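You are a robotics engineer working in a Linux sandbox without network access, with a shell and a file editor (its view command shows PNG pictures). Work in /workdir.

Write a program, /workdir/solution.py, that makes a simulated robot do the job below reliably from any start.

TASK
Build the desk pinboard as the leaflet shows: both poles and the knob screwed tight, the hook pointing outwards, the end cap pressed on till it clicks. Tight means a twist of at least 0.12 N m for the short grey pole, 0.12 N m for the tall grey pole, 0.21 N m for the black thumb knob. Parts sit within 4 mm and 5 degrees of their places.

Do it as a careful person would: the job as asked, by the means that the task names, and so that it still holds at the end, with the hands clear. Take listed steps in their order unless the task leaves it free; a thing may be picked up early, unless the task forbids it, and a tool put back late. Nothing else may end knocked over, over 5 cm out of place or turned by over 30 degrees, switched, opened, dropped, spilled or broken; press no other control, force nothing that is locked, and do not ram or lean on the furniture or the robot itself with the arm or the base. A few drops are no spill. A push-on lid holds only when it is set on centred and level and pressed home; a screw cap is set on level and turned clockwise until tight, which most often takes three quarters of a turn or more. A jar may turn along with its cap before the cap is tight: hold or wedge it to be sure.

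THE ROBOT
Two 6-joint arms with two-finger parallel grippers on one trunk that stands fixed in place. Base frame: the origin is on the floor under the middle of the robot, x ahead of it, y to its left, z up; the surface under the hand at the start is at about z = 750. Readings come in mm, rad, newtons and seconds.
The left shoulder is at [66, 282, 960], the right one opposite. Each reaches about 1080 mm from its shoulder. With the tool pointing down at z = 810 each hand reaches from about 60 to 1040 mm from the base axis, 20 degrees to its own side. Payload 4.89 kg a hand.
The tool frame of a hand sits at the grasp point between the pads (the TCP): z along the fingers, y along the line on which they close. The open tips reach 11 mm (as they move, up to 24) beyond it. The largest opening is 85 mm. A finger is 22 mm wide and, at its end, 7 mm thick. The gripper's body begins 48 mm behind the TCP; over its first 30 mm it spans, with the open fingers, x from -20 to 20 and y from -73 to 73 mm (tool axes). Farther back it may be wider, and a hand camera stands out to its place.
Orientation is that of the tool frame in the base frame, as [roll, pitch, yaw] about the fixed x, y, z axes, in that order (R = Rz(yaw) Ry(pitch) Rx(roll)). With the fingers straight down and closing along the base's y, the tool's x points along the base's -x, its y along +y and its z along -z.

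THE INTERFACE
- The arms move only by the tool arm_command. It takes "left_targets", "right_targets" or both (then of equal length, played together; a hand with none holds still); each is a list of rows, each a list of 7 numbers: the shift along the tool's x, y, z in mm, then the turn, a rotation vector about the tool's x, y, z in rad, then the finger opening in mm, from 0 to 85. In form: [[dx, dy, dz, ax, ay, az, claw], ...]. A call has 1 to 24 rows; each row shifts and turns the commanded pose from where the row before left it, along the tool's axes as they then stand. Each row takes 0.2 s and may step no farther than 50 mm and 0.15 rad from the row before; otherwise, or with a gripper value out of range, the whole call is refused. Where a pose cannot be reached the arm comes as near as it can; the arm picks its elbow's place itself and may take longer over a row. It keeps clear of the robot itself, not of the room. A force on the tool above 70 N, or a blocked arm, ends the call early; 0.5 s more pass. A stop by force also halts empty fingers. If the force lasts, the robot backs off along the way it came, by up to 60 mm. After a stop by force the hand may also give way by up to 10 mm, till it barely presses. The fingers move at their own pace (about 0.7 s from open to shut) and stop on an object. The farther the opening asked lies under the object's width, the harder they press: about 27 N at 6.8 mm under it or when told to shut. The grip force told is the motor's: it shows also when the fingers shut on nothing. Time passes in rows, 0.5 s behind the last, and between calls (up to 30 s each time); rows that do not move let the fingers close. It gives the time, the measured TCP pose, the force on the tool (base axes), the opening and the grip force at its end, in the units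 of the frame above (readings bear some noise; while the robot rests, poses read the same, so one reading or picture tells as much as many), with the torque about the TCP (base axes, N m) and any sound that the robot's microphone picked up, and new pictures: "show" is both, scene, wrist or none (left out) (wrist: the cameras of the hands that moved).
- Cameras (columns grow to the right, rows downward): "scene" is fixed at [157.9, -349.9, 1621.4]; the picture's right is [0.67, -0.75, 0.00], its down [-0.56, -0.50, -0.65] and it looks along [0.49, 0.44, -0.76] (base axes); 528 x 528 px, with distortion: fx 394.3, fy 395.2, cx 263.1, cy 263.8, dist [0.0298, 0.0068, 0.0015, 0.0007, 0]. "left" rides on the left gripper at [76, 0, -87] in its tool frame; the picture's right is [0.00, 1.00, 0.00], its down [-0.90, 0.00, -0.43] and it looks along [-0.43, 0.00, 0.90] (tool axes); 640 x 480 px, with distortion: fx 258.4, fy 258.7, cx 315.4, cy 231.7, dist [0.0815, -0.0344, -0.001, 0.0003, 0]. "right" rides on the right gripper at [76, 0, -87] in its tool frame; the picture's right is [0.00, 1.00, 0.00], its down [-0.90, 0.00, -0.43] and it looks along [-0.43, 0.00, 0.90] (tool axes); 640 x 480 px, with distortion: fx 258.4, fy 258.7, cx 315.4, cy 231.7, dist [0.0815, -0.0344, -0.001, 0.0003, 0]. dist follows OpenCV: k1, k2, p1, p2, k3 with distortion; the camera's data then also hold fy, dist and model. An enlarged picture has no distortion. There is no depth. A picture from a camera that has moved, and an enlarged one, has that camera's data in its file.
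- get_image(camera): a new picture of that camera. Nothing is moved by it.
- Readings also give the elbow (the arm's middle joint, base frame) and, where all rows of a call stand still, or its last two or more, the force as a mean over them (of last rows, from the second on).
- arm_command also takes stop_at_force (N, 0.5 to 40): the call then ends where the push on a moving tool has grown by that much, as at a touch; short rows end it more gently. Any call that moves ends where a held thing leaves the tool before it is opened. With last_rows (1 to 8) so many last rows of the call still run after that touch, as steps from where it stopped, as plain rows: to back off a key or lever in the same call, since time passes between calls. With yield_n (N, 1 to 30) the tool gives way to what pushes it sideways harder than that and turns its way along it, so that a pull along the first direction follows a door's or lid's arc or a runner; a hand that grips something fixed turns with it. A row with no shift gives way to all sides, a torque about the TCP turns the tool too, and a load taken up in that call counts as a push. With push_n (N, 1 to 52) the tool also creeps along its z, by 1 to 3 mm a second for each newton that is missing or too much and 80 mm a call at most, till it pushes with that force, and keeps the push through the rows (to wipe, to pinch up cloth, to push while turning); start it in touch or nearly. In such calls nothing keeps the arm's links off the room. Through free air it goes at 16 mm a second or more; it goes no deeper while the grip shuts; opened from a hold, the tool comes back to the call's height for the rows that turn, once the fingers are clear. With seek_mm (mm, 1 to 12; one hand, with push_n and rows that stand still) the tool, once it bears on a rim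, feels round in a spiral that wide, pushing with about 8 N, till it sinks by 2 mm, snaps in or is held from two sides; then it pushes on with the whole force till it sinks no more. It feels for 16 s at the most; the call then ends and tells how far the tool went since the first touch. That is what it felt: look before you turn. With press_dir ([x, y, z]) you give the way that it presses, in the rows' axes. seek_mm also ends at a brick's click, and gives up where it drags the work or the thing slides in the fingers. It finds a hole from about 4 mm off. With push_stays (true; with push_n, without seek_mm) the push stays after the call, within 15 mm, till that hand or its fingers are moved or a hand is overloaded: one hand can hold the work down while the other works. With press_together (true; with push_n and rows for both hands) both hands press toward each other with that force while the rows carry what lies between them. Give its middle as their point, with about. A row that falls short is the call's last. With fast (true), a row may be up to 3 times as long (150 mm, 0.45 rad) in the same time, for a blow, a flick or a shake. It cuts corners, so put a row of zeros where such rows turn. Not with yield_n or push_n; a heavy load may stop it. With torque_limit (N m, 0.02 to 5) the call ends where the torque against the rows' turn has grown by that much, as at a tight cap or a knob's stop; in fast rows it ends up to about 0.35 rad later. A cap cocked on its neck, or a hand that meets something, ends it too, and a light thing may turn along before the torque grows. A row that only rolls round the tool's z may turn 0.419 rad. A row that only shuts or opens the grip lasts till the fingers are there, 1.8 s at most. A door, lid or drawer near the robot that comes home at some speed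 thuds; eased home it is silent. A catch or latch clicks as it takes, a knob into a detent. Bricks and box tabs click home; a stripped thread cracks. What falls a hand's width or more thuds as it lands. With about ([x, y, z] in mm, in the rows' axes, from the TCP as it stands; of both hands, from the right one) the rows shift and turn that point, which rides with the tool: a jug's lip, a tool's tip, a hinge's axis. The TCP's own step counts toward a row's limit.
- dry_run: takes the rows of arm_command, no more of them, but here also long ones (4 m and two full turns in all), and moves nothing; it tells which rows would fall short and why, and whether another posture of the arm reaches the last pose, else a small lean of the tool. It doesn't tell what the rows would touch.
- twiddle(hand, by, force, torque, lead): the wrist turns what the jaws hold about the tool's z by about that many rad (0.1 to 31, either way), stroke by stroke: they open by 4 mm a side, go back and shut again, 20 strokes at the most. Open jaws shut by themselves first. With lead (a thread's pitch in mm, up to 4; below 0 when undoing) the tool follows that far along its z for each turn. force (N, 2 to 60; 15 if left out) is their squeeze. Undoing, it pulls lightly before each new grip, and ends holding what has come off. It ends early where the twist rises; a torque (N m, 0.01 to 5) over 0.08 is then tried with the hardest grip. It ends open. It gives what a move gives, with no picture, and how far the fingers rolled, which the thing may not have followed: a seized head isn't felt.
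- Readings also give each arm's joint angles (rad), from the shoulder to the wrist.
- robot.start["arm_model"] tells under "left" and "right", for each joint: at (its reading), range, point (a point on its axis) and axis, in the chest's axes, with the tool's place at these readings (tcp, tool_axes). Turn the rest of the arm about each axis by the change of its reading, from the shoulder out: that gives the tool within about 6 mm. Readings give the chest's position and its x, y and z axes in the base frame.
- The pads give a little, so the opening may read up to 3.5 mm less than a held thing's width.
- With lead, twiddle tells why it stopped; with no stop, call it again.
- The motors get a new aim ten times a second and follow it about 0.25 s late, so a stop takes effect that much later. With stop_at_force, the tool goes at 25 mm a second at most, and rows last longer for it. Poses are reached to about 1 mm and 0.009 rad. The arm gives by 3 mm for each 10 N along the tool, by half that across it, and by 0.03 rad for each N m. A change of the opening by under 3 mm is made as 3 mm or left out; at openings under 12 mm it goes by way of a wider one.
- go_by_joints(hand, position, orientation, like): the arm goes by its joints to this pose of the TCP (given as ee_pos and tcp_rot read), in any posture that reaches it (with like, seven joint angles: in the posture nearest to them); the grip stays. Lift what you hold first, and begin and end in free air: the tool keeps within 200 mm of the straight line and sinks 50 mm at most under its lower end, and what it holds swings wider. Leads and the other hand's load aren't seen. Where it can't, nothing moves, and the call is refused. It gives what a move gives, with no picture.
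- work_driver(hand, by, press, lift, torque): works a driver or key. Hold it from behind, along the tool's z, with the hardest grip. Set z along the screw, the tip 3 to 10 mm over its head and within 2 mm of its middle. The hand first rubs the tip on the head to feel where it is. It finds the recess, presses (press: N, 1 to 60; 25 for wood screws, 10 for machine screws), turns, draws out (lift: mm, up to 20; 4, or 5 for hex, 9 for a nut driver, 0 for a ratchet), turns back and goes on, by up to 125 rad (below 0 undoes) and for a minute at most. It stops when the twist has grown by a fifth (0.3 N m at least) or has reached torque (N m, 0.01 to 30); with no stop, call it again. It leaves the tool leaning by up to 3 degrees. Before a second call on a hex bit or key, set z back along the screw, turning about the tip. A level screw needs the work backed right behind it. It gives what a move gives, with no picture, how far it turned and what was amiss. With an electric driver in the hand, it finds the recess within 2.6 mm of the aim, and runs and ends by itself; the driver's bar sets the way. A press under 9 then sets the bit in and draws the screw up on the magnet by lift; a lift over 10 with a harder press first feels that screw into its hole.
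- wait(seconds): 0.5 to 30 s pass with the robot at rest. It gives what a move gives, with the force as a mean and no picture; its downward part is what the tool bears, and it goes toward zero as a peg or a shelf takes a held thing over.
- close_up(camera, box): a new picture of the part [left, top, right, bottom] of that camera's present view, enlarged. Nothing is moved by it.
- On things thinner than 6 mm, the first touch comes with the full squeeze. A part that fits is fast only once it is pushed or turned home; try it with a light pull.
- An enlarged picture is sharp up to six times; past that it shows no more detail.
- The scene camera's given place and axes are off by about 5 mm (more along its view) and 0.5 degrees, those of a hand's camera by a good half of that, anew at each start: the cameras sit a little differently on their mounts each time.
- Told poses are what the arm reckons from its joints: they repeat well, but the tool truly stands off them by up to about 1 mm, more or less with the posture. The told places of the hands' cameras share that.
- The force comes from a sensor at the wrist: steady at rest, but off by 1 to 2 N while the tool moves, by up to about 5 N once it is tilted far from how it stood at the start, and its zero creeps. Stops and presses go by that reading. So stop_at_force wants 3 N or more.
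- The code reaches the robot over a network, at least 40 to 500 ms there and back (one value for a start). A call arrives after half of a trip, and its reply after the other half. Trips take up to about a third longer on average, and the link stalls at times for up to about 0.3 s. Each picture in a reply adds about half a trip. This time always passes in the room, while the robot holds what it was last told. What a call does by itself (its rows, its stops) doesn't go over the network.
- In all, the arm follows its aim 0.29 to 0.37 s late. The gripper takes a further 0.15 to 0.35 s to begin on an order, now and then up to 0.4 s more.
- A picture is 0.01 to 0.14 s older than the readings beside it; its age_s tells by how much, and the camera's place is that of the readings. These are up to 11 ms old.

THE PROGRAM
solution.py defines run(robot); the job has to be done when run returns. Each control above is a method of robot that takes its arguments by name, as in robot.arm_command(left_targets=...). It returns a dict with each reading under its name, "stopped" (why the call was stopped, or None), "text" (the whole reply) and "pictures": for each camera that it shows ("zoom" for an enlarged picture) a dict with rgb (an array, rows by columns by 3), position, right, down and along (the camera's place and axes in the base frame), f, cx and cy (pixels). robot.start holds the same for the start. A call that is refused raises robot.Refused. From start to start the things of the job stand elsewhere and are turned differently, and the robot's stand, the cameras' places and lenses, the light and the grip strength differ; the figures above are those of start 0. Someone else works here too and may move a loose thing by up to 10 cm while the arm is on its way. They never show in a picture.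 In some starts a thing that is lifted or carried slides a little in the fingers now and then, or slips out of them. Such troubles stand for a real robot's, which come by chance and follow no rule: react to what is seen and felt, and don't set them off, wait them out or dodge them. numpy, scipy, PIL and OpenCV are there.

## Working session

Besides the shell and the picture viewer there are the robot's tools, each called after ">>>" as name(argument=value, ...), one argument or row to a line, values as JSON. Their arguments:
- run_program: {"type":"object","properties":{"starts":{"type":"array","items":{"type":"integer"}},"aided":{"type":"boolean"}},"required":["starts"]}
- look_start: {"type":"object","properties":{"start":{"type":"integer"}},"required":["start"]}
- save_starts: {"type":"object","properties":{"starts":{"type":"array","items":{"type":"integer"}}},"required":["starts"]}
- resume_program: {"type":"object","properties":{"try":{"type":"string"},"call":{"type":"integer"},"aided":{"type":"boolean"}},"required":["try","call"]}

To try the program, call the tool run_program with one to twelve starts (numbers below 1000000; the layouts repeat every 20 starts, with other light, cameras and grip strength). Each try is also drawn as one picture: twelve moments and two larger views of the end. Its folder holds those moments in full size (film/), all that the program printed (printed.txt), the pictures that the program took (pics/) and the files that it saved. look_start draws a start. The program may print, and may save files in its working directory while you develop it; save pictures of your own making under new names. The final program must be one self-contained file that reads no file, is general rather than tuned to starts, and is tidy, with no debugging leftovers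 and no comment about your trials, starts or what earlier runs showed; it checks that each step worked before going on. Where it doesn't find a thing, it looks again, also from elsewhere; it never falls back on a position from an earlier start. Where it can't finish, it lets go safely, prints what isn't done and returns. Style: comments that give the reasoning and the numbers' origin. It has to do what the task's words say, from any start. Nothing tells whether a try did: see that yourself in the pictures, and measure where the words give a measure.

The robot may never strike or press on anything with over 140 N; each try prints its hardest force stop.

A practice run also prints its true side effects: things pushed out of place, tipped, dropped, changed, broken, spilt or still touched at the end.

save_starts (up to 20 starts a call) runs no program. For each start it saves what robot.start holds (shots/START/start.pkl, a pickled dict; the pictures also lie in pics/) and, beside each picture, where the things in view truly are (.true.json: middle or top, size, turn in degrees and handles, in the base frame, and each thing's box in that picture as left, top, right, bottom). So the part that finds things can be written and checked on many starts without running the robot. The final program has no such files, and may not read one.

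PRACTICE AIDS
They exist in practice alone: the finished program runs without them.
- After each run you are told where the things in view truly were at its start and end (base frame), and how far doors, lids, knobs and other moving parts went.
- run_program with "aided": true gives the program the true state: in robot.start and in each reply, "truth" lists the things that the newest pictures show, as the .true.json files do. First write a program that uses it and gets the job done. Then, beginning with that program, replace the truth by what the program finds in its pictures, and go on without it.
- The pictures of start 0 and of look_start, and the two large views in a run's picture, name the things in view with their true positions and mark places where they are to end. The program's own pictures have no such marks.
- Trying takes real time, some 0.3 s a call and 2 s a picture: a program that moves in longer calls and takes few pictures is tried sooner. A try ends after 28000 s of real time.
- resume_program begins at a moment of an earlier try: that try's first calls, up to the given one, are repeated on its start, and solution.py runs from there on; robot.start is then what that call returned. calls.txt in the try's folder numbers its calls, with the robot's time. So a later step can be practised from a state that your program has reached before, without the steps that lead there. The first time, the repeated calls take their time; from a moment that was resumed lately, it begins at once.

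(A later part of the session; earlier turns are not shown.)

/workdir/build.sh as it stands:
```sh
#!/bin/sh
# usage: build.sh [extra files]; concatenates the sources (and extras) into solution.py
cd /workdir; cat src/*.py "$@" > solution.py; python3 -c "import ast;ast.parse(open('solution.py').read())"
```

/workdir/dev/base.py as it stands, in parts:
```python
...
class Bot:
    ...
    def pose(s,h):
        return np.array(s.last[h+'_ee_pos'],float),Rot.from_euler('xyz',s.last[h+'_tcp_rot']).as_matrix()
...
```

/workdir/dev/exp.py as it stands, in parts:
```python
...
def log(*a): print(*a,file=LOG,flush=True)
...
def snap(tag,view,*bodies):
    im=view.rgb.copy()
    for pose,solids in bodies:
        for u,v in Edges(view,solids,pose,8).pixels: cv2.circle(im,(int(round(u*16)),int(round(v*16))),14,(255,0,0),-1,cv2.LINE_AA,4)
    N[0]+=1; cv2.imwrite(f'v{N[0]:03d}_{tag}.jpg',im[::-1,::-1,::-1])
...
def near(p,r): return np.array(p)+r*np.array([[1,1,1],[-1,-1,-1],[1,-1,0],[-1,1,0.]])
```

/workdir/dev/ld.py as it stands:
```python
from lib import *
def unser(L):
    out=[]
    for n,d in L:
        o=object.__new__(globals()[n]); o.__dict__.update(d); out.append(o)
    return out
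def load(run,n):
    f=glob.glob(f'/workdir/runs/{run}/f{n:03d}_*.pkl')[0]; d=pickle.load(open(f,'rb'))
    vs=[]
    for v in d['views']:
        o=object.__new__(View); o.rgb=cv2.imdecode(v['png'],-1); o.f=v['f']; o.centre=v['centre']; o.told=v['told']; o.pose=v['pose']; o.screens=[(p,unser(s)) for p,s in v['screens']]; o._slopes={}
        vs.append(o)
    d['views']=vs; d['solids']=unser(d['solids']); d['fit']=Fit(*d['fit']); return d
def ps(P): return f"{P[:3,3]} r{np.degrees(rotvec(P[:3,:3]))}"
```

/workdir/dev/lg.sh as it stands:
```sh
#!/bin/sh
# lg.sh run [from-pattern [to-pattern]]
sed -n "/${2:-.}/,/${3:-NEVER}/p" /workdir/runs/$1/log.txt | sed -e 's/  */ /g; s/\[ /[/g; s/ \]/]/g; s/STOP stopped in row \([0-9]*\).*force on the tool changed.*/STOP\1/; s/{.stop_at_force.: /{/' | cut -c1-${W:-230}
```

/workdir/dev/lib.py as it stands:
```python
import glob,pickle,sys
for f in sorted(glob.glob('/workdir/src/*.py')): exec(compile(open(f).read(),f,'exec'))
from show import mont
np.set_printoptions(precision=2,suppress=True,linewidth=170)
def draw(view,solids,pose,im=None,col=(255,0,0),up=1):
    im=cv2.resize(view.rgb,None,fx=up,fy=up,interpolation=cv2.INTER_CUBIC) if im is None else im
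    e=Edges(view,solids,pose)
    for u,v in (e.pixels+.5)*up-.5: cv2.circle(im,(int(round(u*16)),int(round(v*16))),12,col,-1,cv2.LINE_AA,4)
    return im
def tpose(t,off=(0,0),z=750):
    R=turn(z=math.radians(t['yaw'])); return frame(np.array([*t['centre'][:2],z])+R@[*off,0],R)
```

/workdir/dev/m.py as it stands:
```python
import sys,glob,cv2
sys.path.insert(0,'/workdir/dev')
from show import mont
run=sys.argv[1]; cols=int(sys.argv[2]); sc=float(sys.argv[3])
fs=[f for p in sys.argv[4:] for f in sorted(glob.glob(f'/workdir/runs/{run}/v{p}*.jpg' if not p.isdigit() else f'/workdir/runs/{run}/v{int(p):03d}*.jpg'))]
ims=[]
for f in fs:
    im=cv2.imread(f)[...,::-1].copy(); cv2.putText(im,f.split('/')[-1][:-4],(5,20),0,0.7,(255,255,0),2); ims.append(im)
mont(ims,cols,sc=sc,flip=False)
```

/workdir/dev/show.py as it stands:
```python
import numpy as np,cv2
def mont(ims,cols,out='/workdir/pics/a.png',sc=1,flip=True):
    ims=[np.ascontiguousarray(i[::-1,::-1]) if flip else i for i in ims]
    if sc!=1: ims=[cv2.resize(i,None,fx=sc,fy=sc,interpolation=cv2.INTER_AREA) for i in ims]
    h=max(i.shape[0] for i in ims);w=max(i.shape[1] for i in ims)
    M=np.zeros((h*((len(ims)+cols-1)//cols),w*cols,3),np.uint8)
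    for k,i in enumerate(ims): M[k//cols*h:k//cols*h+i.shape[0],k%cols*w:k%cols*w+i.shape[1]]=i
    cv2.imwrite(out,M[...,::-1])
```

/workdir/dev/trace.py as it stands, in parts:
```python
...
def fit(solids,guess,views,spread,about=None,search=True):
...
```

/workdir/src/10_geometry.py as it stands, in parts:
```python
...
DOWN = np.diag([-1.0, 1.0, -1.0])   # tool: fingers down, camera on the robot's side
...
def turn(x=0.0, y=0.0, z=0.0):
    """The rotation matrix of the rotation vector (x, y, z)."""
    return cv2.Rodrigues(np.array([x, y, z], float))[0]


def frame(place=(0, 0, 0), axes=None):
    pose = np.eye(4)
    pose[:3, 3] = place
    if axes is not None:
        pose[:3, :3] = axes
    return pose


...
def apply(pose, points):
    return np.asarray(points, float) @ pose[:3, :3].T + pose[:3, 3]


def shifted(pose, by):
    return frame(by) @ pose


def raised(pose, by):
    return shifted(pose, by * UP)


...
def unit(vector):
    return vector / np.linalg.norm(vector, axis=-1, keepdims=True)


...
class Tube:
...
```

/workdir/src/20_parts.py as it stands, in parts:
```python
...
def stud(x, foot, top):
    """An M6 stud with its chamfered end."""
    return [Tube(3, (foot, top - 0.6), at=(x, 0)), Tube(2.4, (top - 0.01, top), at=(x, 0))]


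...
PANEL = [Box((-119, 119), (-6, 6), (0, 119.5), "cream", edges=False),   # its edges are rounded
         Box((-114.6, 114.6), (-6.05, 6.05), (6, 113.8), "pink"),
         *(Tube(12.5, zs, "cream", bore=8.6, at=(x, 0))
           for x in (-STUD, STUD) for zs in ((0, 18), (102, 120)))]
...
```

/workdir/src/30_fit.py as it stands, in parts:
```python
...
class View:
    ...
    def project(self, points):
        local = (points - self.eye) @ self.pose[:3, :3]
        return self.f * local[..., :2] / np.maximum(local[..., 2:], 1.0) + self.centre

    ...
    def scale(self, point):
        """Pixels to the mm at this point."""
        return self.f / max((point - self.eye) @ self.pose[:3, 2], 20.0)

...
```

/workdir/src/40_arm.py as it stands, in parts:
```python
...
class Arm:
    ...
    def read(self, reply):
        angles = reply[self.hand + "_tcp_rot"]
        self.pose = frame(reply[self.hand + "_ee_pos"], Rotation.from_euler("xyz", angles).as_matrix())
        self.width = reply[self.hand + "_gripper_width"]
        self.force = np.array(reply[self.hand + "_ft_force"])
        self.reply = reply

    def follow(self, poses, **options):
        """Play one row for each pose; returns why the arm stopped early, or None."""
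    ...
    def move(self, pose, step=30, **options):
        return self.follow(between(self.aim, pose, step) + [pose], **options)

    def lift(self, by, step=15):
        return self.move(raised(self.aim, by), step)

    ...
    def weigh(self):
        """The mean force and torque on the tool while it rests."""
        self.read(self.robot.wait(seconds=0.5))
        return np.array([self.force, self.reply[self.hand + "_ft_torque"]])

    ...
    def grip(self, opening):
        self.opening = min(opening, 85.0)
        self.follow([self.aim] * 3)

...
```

```bash
cd /workdir && for r in 015_start13 015_start5; do W=170 dev/lg.sh $r "= panel" SEARCH | tail -n +6; done; W=170 dev/lg.sh 015_start9 "= short" "= panel" | grep -v fit
```

```text
 fit v30 panel_see_board [721.04 67.35 748.5] r[0. 0. -88.88] sup 0.78 n841 shift [-1.85 -1.44 -1.27] r[0. 0. -0.23]
 fit v32 panel_held [723.92 68.95 978.87] r[0.11 -0.49 -88.88] sup 0.88 n434 shift [0.24 0.3 -0.03] r[-0.47 -0.52 -0.03]
 w [-0.27 -0.46 211.6] F[0.1 0.2 -1.3] T[-0.04 0.03 0.02]
 w [-0.11 0.47 184.21] F[0.1 0.7 0.5] T[-0.23 -0.1 0.1]
 w [-0.11 0.47 184.01] F[0.1 0.4 -0.4] T[-0.08 -0.09 0.09]
 w [-0.69 0.09 182.91] F[0.5 0.2 0.4] T[-0.17 -0.05 0.09]
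 w [-0.3 -0.32 182.51] F[0.5 2.8 2.7] T[-0.32 -0.09 0.1]
 rub 1.5
 w [0.45 0.04 182.11] F[-0.1 0.1 1.] T[-0.4 0.06 -0.01]
 rub 2.5
 w [0.09 0.17 181.71] F[-0.2 0.9 0.5] T[-0.25 0.02 0.02]
 w [0.11 -0.16 181.31] F[-0.6 1.9 2.] T[-0.32 -0.03 0.02]
 rub 1.5
 w [0.31 -0.33 181.01] F[-0.3 -0.1 0.2] T[-0.28 -0.04 0.02]
 [left n16 {6} miss37.6] t477 p[721.2 69.6 1063.4] F[-0.3 0.6 0.3] T[-0.2 0. 0.02] w9.3 rel [-0.18 0.09 180.61] r[0.55 -0.54 -0.28] STOP3
SETBACK the panel has met something on its way down
SEARCH panel
 fit v28 panel_see_board [667.71 73.69 750.3] r[0. 0. -89.48] sup 0.80 n660 shift [-4.06 -0.63 0.12] r[0. 0. -0.21]
 fit v30 panel_held [672.26 73.47 980.38] r[0.32 -0.08 -89.2] sup 0.80 n323 shift [-0.8 0.26 -0.97] r[-0.09 0.3 -0.63]
 w [0.54 -0.32 211.71] F[-0.5 -0.1 -1.1] T[0.02 -0.08 0.01]
 w [0.91 -0.97 185.72] F[-0.2 1.1 2.8] T[-0.38 0.09 -0.07]
 rub 1.5
 w [0.67 -0.24 184.21] F[0.9 0.4 -0.5] T[-0.06 0. 0.05]
 w [0.67 -0.24 184.21] F[0.5 0.3 -0.8] T[-0.05 -0.04 0.03]
 w [0.6 -0.24 183.21] F[0.6 1.4 0.6] T[-0.11 0.02 0.02]
 w [0.5 -0.23 182.21] F[0.9 1.3 0.6] T[-0.1 0.03 0.03]
 w [1.14 -0.11 181.41] F[0.6 1.6 2.1] T[-0.22 0.01 0.03]
 rub 1.5
 w [1.13 -0.98 181.01] F[0.6 -1.2 0.4] T[-0.21 0.04 0.01]
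 rub 2.5
 w [0.89 -0.45 180.81] F[0.9 0. 0.3] T[-0.17 -0.03 0.05]
 [left n16 {6} miss35.5] t519 p[671.2 75. 1060.] F[0.5 0.3 -1.5] T[0.03 0.02 0.01] w9.1 rel [-0.53 -0.76 178.5] r[0.03 0.44 0.18] STOP4
SETBACK the panel has met something on its way down
SEARCH panel
===== short pole
 choose short pole: right Hold(x=0, y=0, floor=115, width=16, heading=0) lean 0 roll -0.74 (0.1s)
 [shut] t128 p[701.8 -289.6 896.] F[-0.4 0.9 0.5] T[-0.09 -0.01 0.01] w15.6 
 w [-0.28 0.02 22.35] F[0.3 0. -0.8] T[-0.03 0.03 0.03]
 w [0.23 0.31 12.65] F[-0.4 0.7 0.3] T[-0.06 0.01 0.01]
 w [-0.08 -0.26 11.45] F[-0.7 1.2 -0.4] T[-0.13 0. 0.01]
 w [0.02 -0.08 10.35] F[-0.2 1.1 -0.3] T[-0.11 0.02 0.01]
 w [0.02 -0.08 10.15] F[-0.2 1. -0.5] T[-0.12 0.04 0.01]
 w [0.02 -0.18 8.75] F[-0.2 0.5 0.] T[-0.05 0.02 0.01]
 [right n6 {6} miss6.3] t163 p[678. 181.2 912.1] F[1. 0.9 0.8] T[-0.08 0.11 0.04] w15.6 rel [-0.48 -0.17 4.25] r[0.02 -0.1 120.01] STOP4
 [screwed] t274 p[677.5 180.7 909.3] F[0.6 0.3 0.7] T[-0.06 0.07 0.01] w24.7 STOP the twist at the wrist rose to the torque asked for ['fingers rolled: 7.208', 'strokes: 
===== tall pole
 choose tall pole: right Hold(x=0, y=0, floor=158, width=16, heading=0) lean 0 roll -0.06 (0.1s)
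 [shut] t295 p[699.8 -353.5 938.2] F[0.6 0.2 0.4] T[-0.06 0.03 0.02] w16.1 
 w [-0.28 -0.03 22.2] F[0.1 0.6 -0.6] T[-0.11 0.01 0.01]
 w [-0.77 0.49 12.8] F[0.3 0.1 -0.3] T[-0.05 0.06 0.03]
 w [-0.67 0.48 12.2] F[0.2 0.1 -0.4] T[-0.04 0.02 0.02]
 w [-0.66 0.58 10.8] F[0.1 0. 0.] T[-0.01 0.03 0.02]
 w [-0.57 0.28 9.4] F[0.9 0.5 -0.4] T[-0.08 0.12 0.03]
 w [-0.57 0.28 9.] F[0.4 0.1 -0.8] T[-0.04 0.05 0.02]
 [right n6 {6} miss7.7] t329 p[686.5 -88.4 954.9] F[0.8 0.2 -1.6] T[-0.05 0.14 0.03] w16.1 rel [0.13 0.36 5.7] r[-0.33 -0.34 104.91] STOP3
 [screwed] t448 p[684.6 -89.1 951.9] F[-0.4 0.3 0.1] T[-0.04 -0.07 -0.01] w24.7 STOP the twist at the wrist rose to the torque asked for ['fingers rolled: 7.103', 'stroke
===== panel
```

```bash
cd /workdir && ls runs/015_start13/ runs/015_start13/film | tr '\n' ' '; grep -n "truth {'name': 'pink" runs/015_start*/log.txt | cut -c1-220; wc -l runs/015_start13/calls.txt; tail -32 runs/015_start13/calls.txt | cut -c1-150 | head -14
```

```text
runs/015_start13/: calls.txt f001_ledge_loose.pkl f002_ledge_see_board.pkl f004_ledge_see_board.pkl f006_ledge_held.pkl f008_ledge_fit_on.pkl f009_shortpole_loose.pkl f010_shortpole_see_board.pkl f012_shortpole_see_board.pkl f014_shortpole_held.pkl f016_shortpole_fit_on.pkl f017_tallpole_loose.pkl f018_tallpole_see_board.pkl f020_tallpole_see_board.pkl f022_tallpole_held.pkl f024_tallpole_held.pkl f026_tallpole_fit_on.pkl f027_panel_loose.pkl f028_panel_see_board.pkl f030_panel_see_board.pkl f032_panel_held.pkl film film.png log.txt pics printed.txt solution.py v001_ledge_loose.jpg v002_ledge_see_board.jpg v003_ledge_see_board.jpg v004_ledge_see_board.jpg v005_ledge_see_board.jpg v006_ledge_held.jpg v007_ledge_held.jpg v008_ledge_fit_on.jpg v009_shortpole_loose.jpg v010_shortpole_see_board.jpg v011_shortpole_see_board.jpg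 v012_shortpole_see_board.jpg v013_shortpole_see_board.jpg v014_shortpole_held.jpg v015_shortpole_held.jpg v016_shortpole_fit_on.jpg v017_tallpole_loose.jpg v018_tallpole_see_board.jpg v019_tallpole_see_board.jpg v020_tallpole_see_board.jpg v021_tallpole_see_board.jpg v022_tallpole_held.jpg v023_tallpole_held.jpg v024_tallpole_held.jpg v025_tallpole_held.jpg v026_tallpole_fit_on.jpg v027_panel_loose.jpg v028_panel_see_board.jpg v029_panel_see_board.jpg v030_panel_see_board.jpg v031_panel_see_board.jpg v032_panel_held.jpg v033_panel_held.jpg v034_setback.jpg  runs/015_start13/film: 00_0s.png 01_19s.png 02_38s.png 03_50s.png 04_68s.png 05_87s.png 06_104s.png 07_187s.png 08_259s.png 09_341s.png 10_431s.png 11_478s.png runs/015_start13/log.txt:73:  truth {'name': 'pink felt panel', 'centre': [721.0, 67.0, 1009.0], 'size': [295.0, 25.0, 120.0], 'yaw': 91.0, 'tilt': 3, 'foot_top_z': [941.0, 1077.0]}
runs/015_start5/log.txt:72:  truth {'name': 'pink felt panel', 'centre': [671.0, 73.0, 1006.0], 'size': [295.0, 25.0, 120.0], 'yaw': 90.0, 'tilt': 5, 'foot_top_z': [934.0, 1078.0]}
runs/015_start9/log.txt:77:  truth {'name': 'pink felt panel', 'centre': [682.0, 43.0, 1008.0], 'size': [295.0, 25.0, 120.0], 'yaw': 91.0, 'tilt': 4, 'foot_top_z': [938.0, 1077.0]}
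175 runs/015_start13/calls.txt
144 422.8 s arm_command
145 422.9 s close_up
146 423.0 s close_up
147 423.4 s close_up
148 423.5 s close_up
149 424.9 s arm_command
150 426.0 s wait
151 429.1 s arm_command
152 430.0 s arm_command
153 431.1 s wait
154 432.1 s arm_command
155 433.1 s wait
156 434.1 s arm_command
157 435.2 s wait
```

View /workdir/runs/015_start13/film.png

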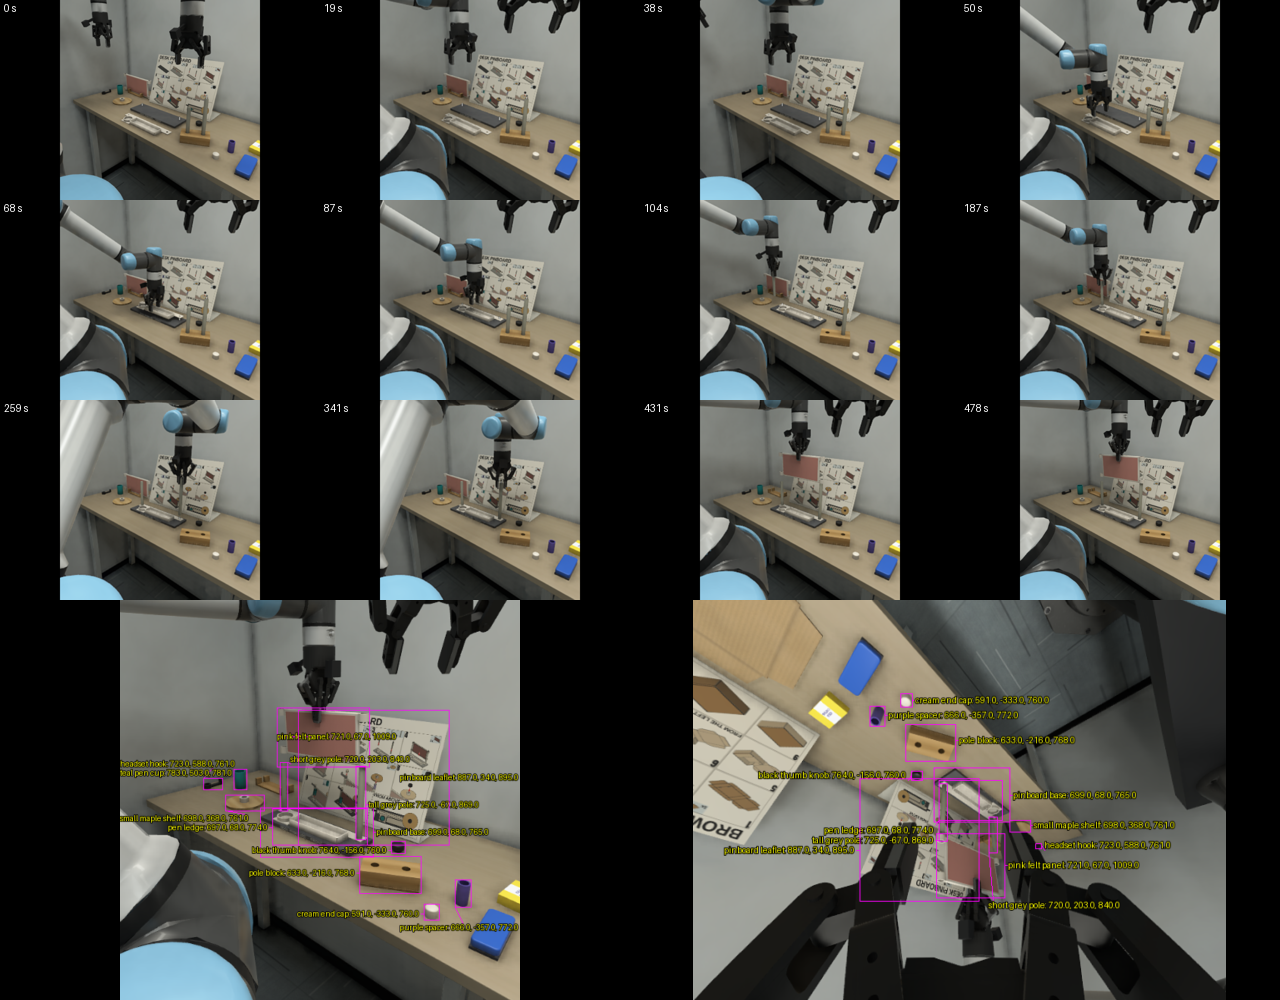

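```bash
cd /workdir && cat > dev/e4.py <<'EOF'

def run(robot):
    S=robot.start
    log(S.keys())
    class R:
        start=dict(S)
        def __getattr__(s,n): return getattr(robot,n)
    r=R()
    r.start['arm_model']={'left':{'point':[[66,282,0]]},'right':{'point':[[66,-282,0]]}}
    r.start['pictures']={h:robot.get_image(camera=h)['pictures'][h] for h in('left','right')}
    r.start['chest position']=[0,0,960]
    L,Rr=Arm(r,'left'),Arm(r,'right'); L.opening=0; L.touching=True
    top=np.array([725.5,-66.5,955.5])
    def look(tag):
        v=Rr.look(near(top+[0,0,8],18),4); snap(tag,v); return v
    def w(tag):
        f=L.weigh(); log(tag,L.pose[:3,3],f[0],f[1],L.width)
    # right camera level with the ring, from the right front
    ax=unit(np.array([0.25,0.55,-0.8])); 
    Rr.move(frame((480,-330,1180),Rr.aim[:3,:3]))
    Rr.move(frame((600,-250,1040),turn(z=0.95)@turn(y=-0.6)@DOWN))
    w('free'); look('hover')
    L.lift(-20,5); w('191.6'); look('191')
    for k in range(5):
        L.lift(-1.5); w(f'{191.6-1.5*(k+1)}'); look(f'd{k}')
    L.grip(11.5); w('loose'); look('loose')
    L.grip(13); w('loose'); look('loose2')
EOF
./build.sh dev/exp.py dev/e4.py
```

```text
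(no output)
```

>>> resume_program(
  try="015_start13",
  call=150,
  aided=true,
)

```text
start 13: the program ran to its end; ended at 452 s after 30 calls; force stops 0; side effects: pb panel is still touched; picture: runs/016_start13/film.png
truly, at the start (base frame, mm): pinboard base middle [699.0, 68.0, 765.0], turned -89.0 degrees; pen ledge middle [576.0, 46.0, 760.0], turned -89.0 degrees; pink felt panel middle [860.0, 411.0, 816.0], turned -94.0 degrees; headset hook middle [723.0, 588.0, 761.0], turned -176.0 degrees; purple spacer middle [666.0, -357.0, 772.0], turned -180.0 degrees; small maple shelf middle [698.0, 368.0, 761.0], turned 77.0 degrees; teal pen cup middle [783.0, 503.0, 781.0], turned -134.0 degrees; short grey pole middle [618.0, -188.0, 828.0], turned -61.0 degrees; tall grey pole middle [649.0, -244.0, 857.0], turned -61.0 degrees; cream end cap middle [591.0, -333.0, 760.0], turned 90.0 degrees; black thumb knob middle [764.0, -156.0, 760.0], turned 0.0 degrees; pole block middle [633.0, -216.0, 768.0], turned -61.0 degrees; board wiper middle [610.0, -435.0, 760.0], turned 4.0 degrees; yellow card pack middle [750.0, -435.0, 760.0], turned -6.0 degrees; pinboard leaflet middle [887.0, 34.0, 895.0], turned -88.0 degrees
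truly, at the end (base frame, mm): pinboard base middle [699.0, 68.0, 765.0], turned -89.0 degrees; pen ledge middle [697.0, 68.0, 774.0], turned -89.0 degrees; pink felt panel middle [721.0, 77.0, 991.0], turned 91.0 degrees; headset hook middle [723.0, 588.0, 761.0], turned -176.0 degrees; purple spacer middle [666.0, -357.0, 772.0], turned -180.0 degrees; small maple shelf middle [698.0, 368.0, 761.0], turned 77.0 degrees; teal pen cup middle [783.0, 503.0, 781.0], turned -134.0 degrees; short grey pole middle [720.0, 203.0, 840.0], turned -43.0 degrees; tall grey pole middle [725.0, -67.0, 869.0], turned -55.0 degrees; cream end cap middle [591.0, -333.0, 760.0], turned 90.0 degrees; black thumb knob middle [764.0, -156.0, 760.0], turned 0.0 degrees; pinboard leaflet middle [887.0, 34.0, 895.0], turned -88.0 degrees; pole block middle [633.0, -216.0, 768.0], turned -61.0 degrees; board wiper middle [610.0, -435.0, 760.0], turned 4.0 degrees; yellow card pack middle [750.0, -435.0, 760.0], turned -6.0 degrees; brown kit box lid flap middle [690.0, -532.0, 751.0], turned to 0.0 degrees (shut 90.0, open 0.0)
truly, parts that move: brown kit box lid flap turns from 90 (shut) to 0 (open) degrees: 0 at the start, 0 to 0 on the way, 0 at the end
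```

```bash
cd /workdir && cat runs/016_start13/log.txt | cut -c1-400; python3 dev/m.py 016_start13 3 0.7 1 2 3 4 5 6 7 8 9
```

```text
dict_keys(['stopped', 'text', 't', 'left_ee_pos', 'left_tcp_rot', 'left_ft_force', 'left_mean force', 'left_ft_torque', 'left_gripper_width', 'left_gripper_force', 'left_joint angles', 'left_elbow', 'right_ee_pos', 'right_tcp_rot', 'right_ft_force', 'right_mean force', 'right_ft_torque', 'right_gripper_width', 'right_gripper_force', 'right_joint angles', 'right_elbow', 'chest position', 'chest axe
free [ 721.1   69.2 1094.4] [-0.2  0.5 -1. ] [-0.04 -0.01  0.03] 9.3
191.6 [ 721.3   69.  1074.6] [ 0.1  0.6 -0.9] [-0.06  0.03  0.03] 9.3
190.1 [ 721.3   69.  1073.3] [ 0.   0.3 -1. ] [-0.06  0.01  0.03] 9.3
188.6 [ 721.5   68.9 1071.5] [ 0.2  0.4 -0.8] [-0.06  0.05  0.02] 9.3
187.1 [ 721.5   68.9 1070. ] [-0.5  0.7 -0.2] [-0.1  -0.03  0.04] 9.3
185.6 [ 721.5   69.1 1069.2] [ 0.3  0.7 -0.1] [-0.14 -0.04  0.09] 9.3
184.1 [ 721.7   69.1 1067.7] [0.2 1.6 0. ] [-0.27 -0.06  0.11] 9.3
loose [ 721.3   69.5 1066.9] [-0.2  0.5  0.6] [-0.05 -0.01  0.05] 11.9
loose [ 721.3   69.5 1066.8] [-0.2  0.4  0.6] [-0.04 -0.02  0.06] 11.6
```

View /workdir/pics/a.png

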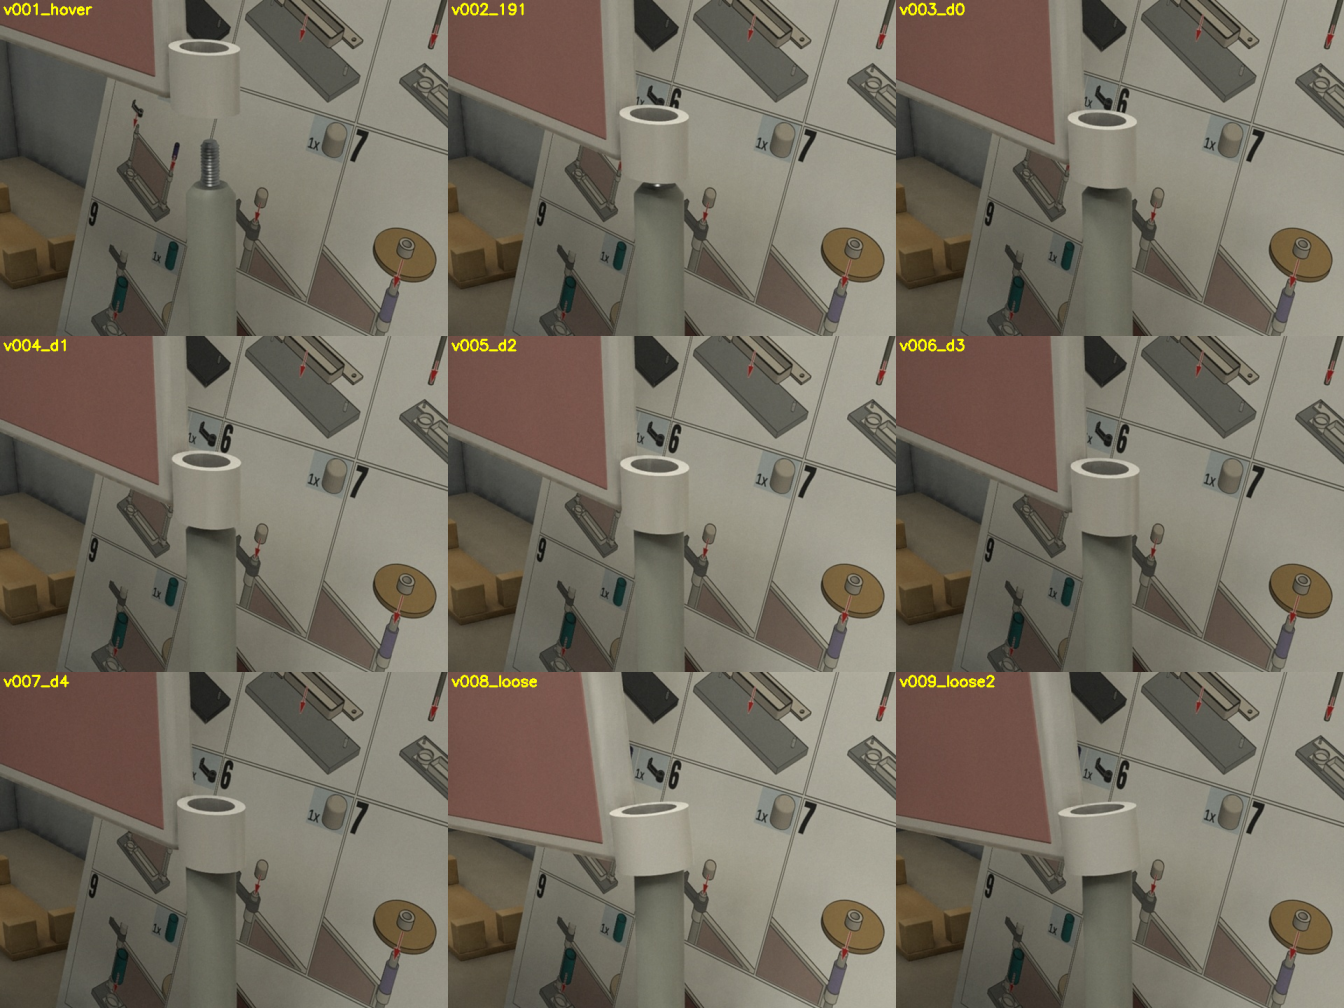

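```bash
cd /workdir/dev && cat > t8.py <<'EOF'
from ld import *
import sys
ims=[]
for run,nb,nw,nh in (('015_start13',28,30,32),('015_start5',26,28,30)):
    B=load(run,nb)['fit'].pose; d=load(run,nh); w=d['views'][1]; w.screens=w.screens[:1]
    P=d['fit'].pose
    print(run,'board own',ps(B),'wit',ps(load(run,nw)['fit'].pose),'eye',w.eye,w.f)
    G=B@frame((135,0,18))
    S=[Tube(8,(120,184.5)),Tube(5.5,(187.49,187.5))]+stud(0,187.5,201.5)
    f=fit(S,G,[w],(3,3,1,0,0,0)); print(' tall pole in witness view',ps(f.pose),f.support,'nominal',G[:3,3], 'px',w.project(apply(f.pose,(0,0,185)))-w.project(apply(G,(0,0,185))),w.scale(G[:3,3]+[0,0,185]))
    G2=B@frame((-135,0,18)); f=fit([Tube(8,(80,142)),Tube(5.5,(144.99,145))],G2,[w],(3,3,1,0,0,0)); print(' short pole',f.support,'px',w.project(apply(f.pose,(0,0,140)))-w.project(apply(G2,(0,0,140))))
    print(' ring',apply(P,(135,0,0)),apply(P,(-135,0,0)))
    im=draw(w,PANEL,P,up=2); im=draw(w,S,G,im,(0,255,0),2); ims.append(im)
mont(ims,2,sc=0.75)
EOF
python3 t8.py
```

```text
015_start13 board own [722.89  68.79 749.77] r[  0.     0.   -88.66] wit [721.04  67.35 748.5 ] r[  0.     0.   -88.88] eye [ 334.82 -449.98 1245.83] 1063.1
 tall pole in witness view [726.32 -65.79 767.83] r[  0.     0.   -88.66] 0.6267385624103783 nominal [726.05 -66.17 767.77] px [0.12 0.48] 1.7454890567961887
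 short pole 0.5338208776664749 px [-0.09 -0.46]
 ring [726.56 -66.03 979.46] [721.29 203.92 978.29]
015_start5 board own [671.77  74.32 750.17] r[  0.     0.   -89.27] wit [667.71  73.69 750.3 ] r[  0.     0.   -89.48] eye [ 335.97 -447.65 1246.81] 1033.2
 tall pole in witness view [673.77 -60.99 768.14] r[  0.     0.   -89.27] 0.46619659420338583 nominal [673.48 -60.67 768.17] px [-0.75 -0.09] 1.7679935972025966
 short pole 0.42606653698031594 px [-1.93  0.18]
 ring [674.14 -61.51 980.02] [670.38 208.46 980.73]
```

View /workdir/pics/a.png

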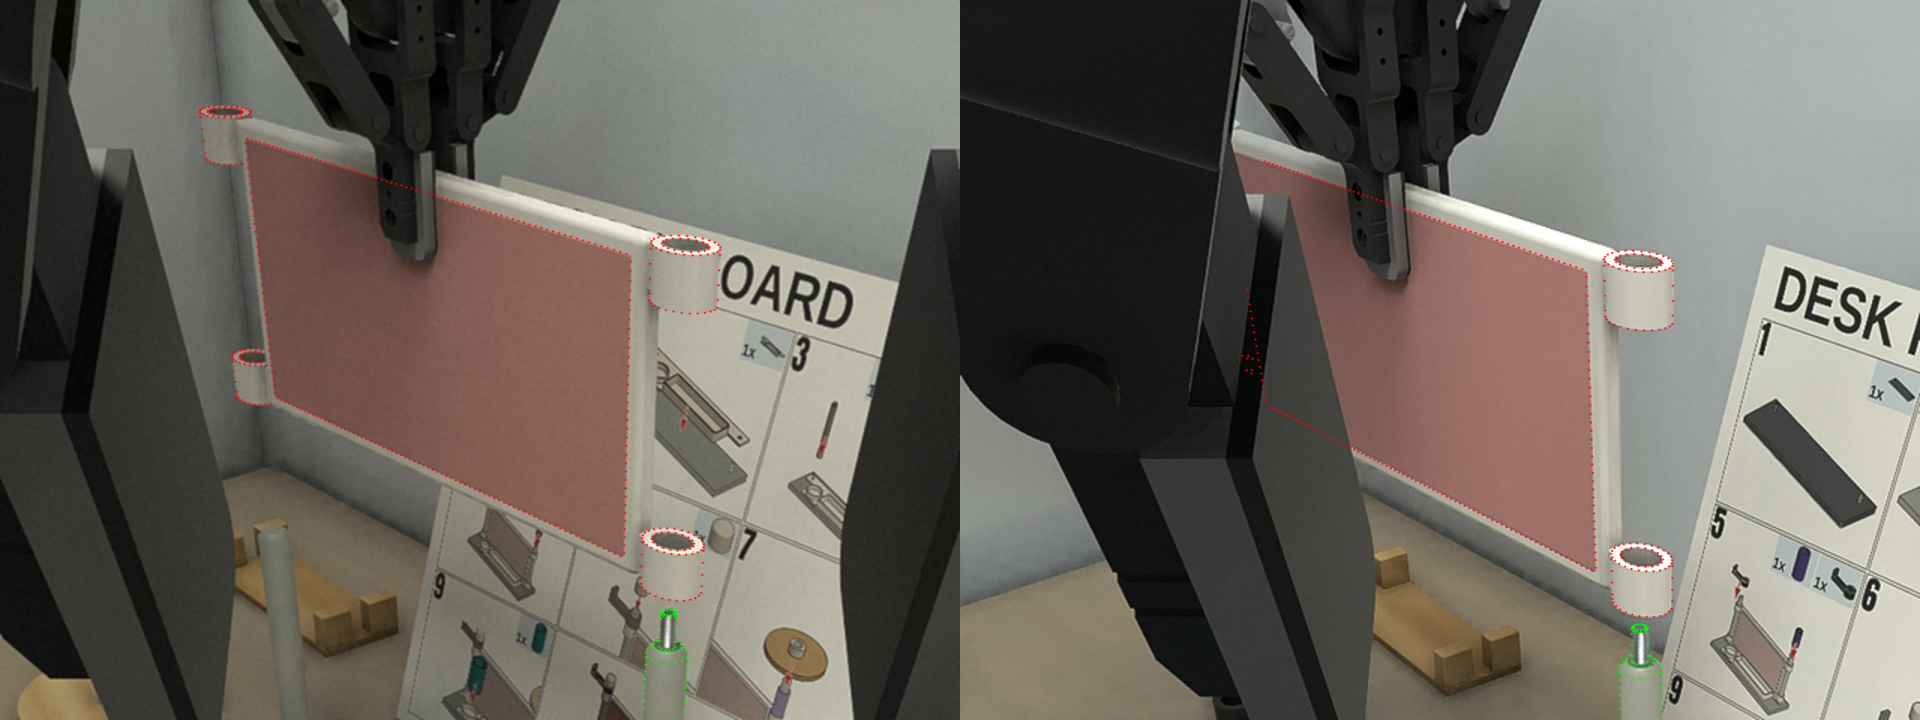

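```bash
cd /workdir && python3 - <<'EOF'
p='dev/e4.py'; s=open(p).read()
s=s[:s.index("    w('free')")]+'''    w('free')
    L.move(shifted(L.aim,(0.5,0.3,-22)),5); w('189.6'); look('189')
    for k in range(6):
        c=L.aim
        L.follow([shifted(c,(1.2*math.cos(i*math.pi/4),1.2*math.sin(i*math.pi/4),-i/8)) for i in range(1,17)]+[raised(c,-2)]*2)
        w(f'{189.6-2*(k+1)}'); look(f'd{k}')
    L.lift(-8,2); w('plain'); look('plain')
'''
open(p,'w').write(s)
EOF
./build.sh dev/exp.py dev/e4.py
```

```text
(no output)
```

>>> resume_program(
  try="015_start13",
  call=150,
)

```text
start 13: the program ran to its end; ended at 471 s after 29 calls; force stops 0; side effects: pb panel is still touched; picture: runs/017_start13/film.png
truly, at the start (base frame, mm): pinboard base middle [699.0, 68.0, 765.0], turned -89.0 degrees; pen ledge middle [576.0, 46.0, 760.0], turned -89.0 degrees; pink felt panel middle [860.0, 411.0, 816.0], turned -94.0 degrees; headset hook middle [723.0, 588.0, 761.0], turned -176.0 degrees; purple spacer middle [666.0, -357.0, 772.0], turned -180.0 degrees; small maple shelf middle [698.0, 368.0, 761.0], turned 77.0 degrees; teal pen cup middle [783.0, 503.0, 781.0], turned -134.0 degrees; short grey pole middle [618.0, -188.0, 828.0], turned -61.0 degrees; tall grey pole middle [649.0, -244.0, 857.0], turned -61.0 degrees; cream end cap middle [591.0, -333.0, 760.0], turned 90.0 degrees; black thumb knob middle [764.0, -156.0, 760.0], turned 0.0 degrees; pole block middle [633.0, -216.0, 768.0], turned -61.0 degrees; board wiper middle [610.0, -435.0, 760.0], turned 4.0 degrees; yellow card pack middle [750.0, -435.0, 760.0], turned -6.0 degrees; pinboard leaflet middle [887.0, 34.0, 895.0], turned -88.0 degrees
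truly, at the end (base frame, mm): pinboard base middle [699.0, 68.0, 765.0], turned -89.0 degrees; pen ledge middle [697.0, 68.0, 774.0], turned -89.0 degrees; pink felt panel middle [722.0, 68.0, 1004.0], turned 91.0 degrees; headset hook middle [723.0, 588.0, 761.0], turned -176.0 degrees; purple spacer middle [666.0, -357.0, 772.0], turned -180.0 degrees; small maple shelf middle [698.0, 368.0, 761.0], turned 77.0 degrees; teal pen cup middle [783.0, 503.0, 781.0], turned -134.0 degrees; short grey pole middle [720.0, 203.0, 840.0], turned -43.0 degrees; tall grey pole middle [725.0, -67.0, 869.0], turned -55.0 degrees; cream end cap middle [591.0, -333.0, 760.0], turned 90.0 degrees; black thumb knob middle [764.0, -156.0, 760.0], turned 0.0 degrees; pinboard leaflet middle [887.0, 34.0, 895.0], turned -88.0 degrees; pole block middle [633.0, -216.0, 768.0], turned -61.0 degrees; board wiper middle [610.0, -435.0, 760.0], turned 4.0 degrees; yellow card pack middle [750.0, -435.0, 760.0], turned -6.0 degrees; brown kit box lid flap middle [690.0, -532.0, 751.0], turned to 0.0 degrees (shut 90.0, open 0.0)
truly, parts that move: brown kit box lid flap turns from 90 (shut) to 0 (open) degrees: 0 at the start, 0 to 0 on the way, 0 at the end
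```

```bash
cd /workdir && tail -n +2 runs/017_start13/log.txt | cut -c1-200; python3 - <<'EOF'
import cv2,glob,numpy as np
ims=[cv2.resize(cv2.imread(f)[110:330,190:400],None,fx=1.6,fy=1.6) for f in sorted(glob.glob('/workdir/runs/017_start13/v0*.jpg'))]
cv2.imwrite('/workdir/pics/a.png',np.vstack([np.hstack(ims[:4]),np.hstack(ims[4:8])]))
EOF
```

```text
free [ 721.1   69.5 1094.4] [-0.2  0.5 -1.2] [-0.06  0.    0.02] 9.3
189.6 [ 721.8   69.7 1072.6] [ 0.   0.4 -1.2] [-0.04  0.02  0.03] 9.3
187.6 [ 721.9   69.6 1070.9] [ 0.2  0.8 -1.2] [-0.12  0.04  0.01] 9.3
185.6 [ 721.4   69.1 1069.1] [-0.1  0.8 -1.2] [-0.08 -0.04  0.04] 9.3
183.6 [ 722.1   69.6 1067.7] [-0.2  0.9 -1.1] [-0.11 -0.1   0.07] 9.3
181.6 [ 721.7   69.4 1066.5] [-0.2  1.4 -0.1] [-0.1  -0.07  0.06] 8.7
179.6 [ 721.6   69.6 1065.1] [0.7 1.2 0.2] [-0.24 -0.05  0.12] 8.7
177.6 [ 722.1   69.1 1063.4] [0.1 1.1 1. ] [-0.36  0.04  0.04] 9.3
plain [ 722.    71.4 1059.2] [-0.4  6.6  8. ] [-0.73  0.08 -0.03] 9.3
```

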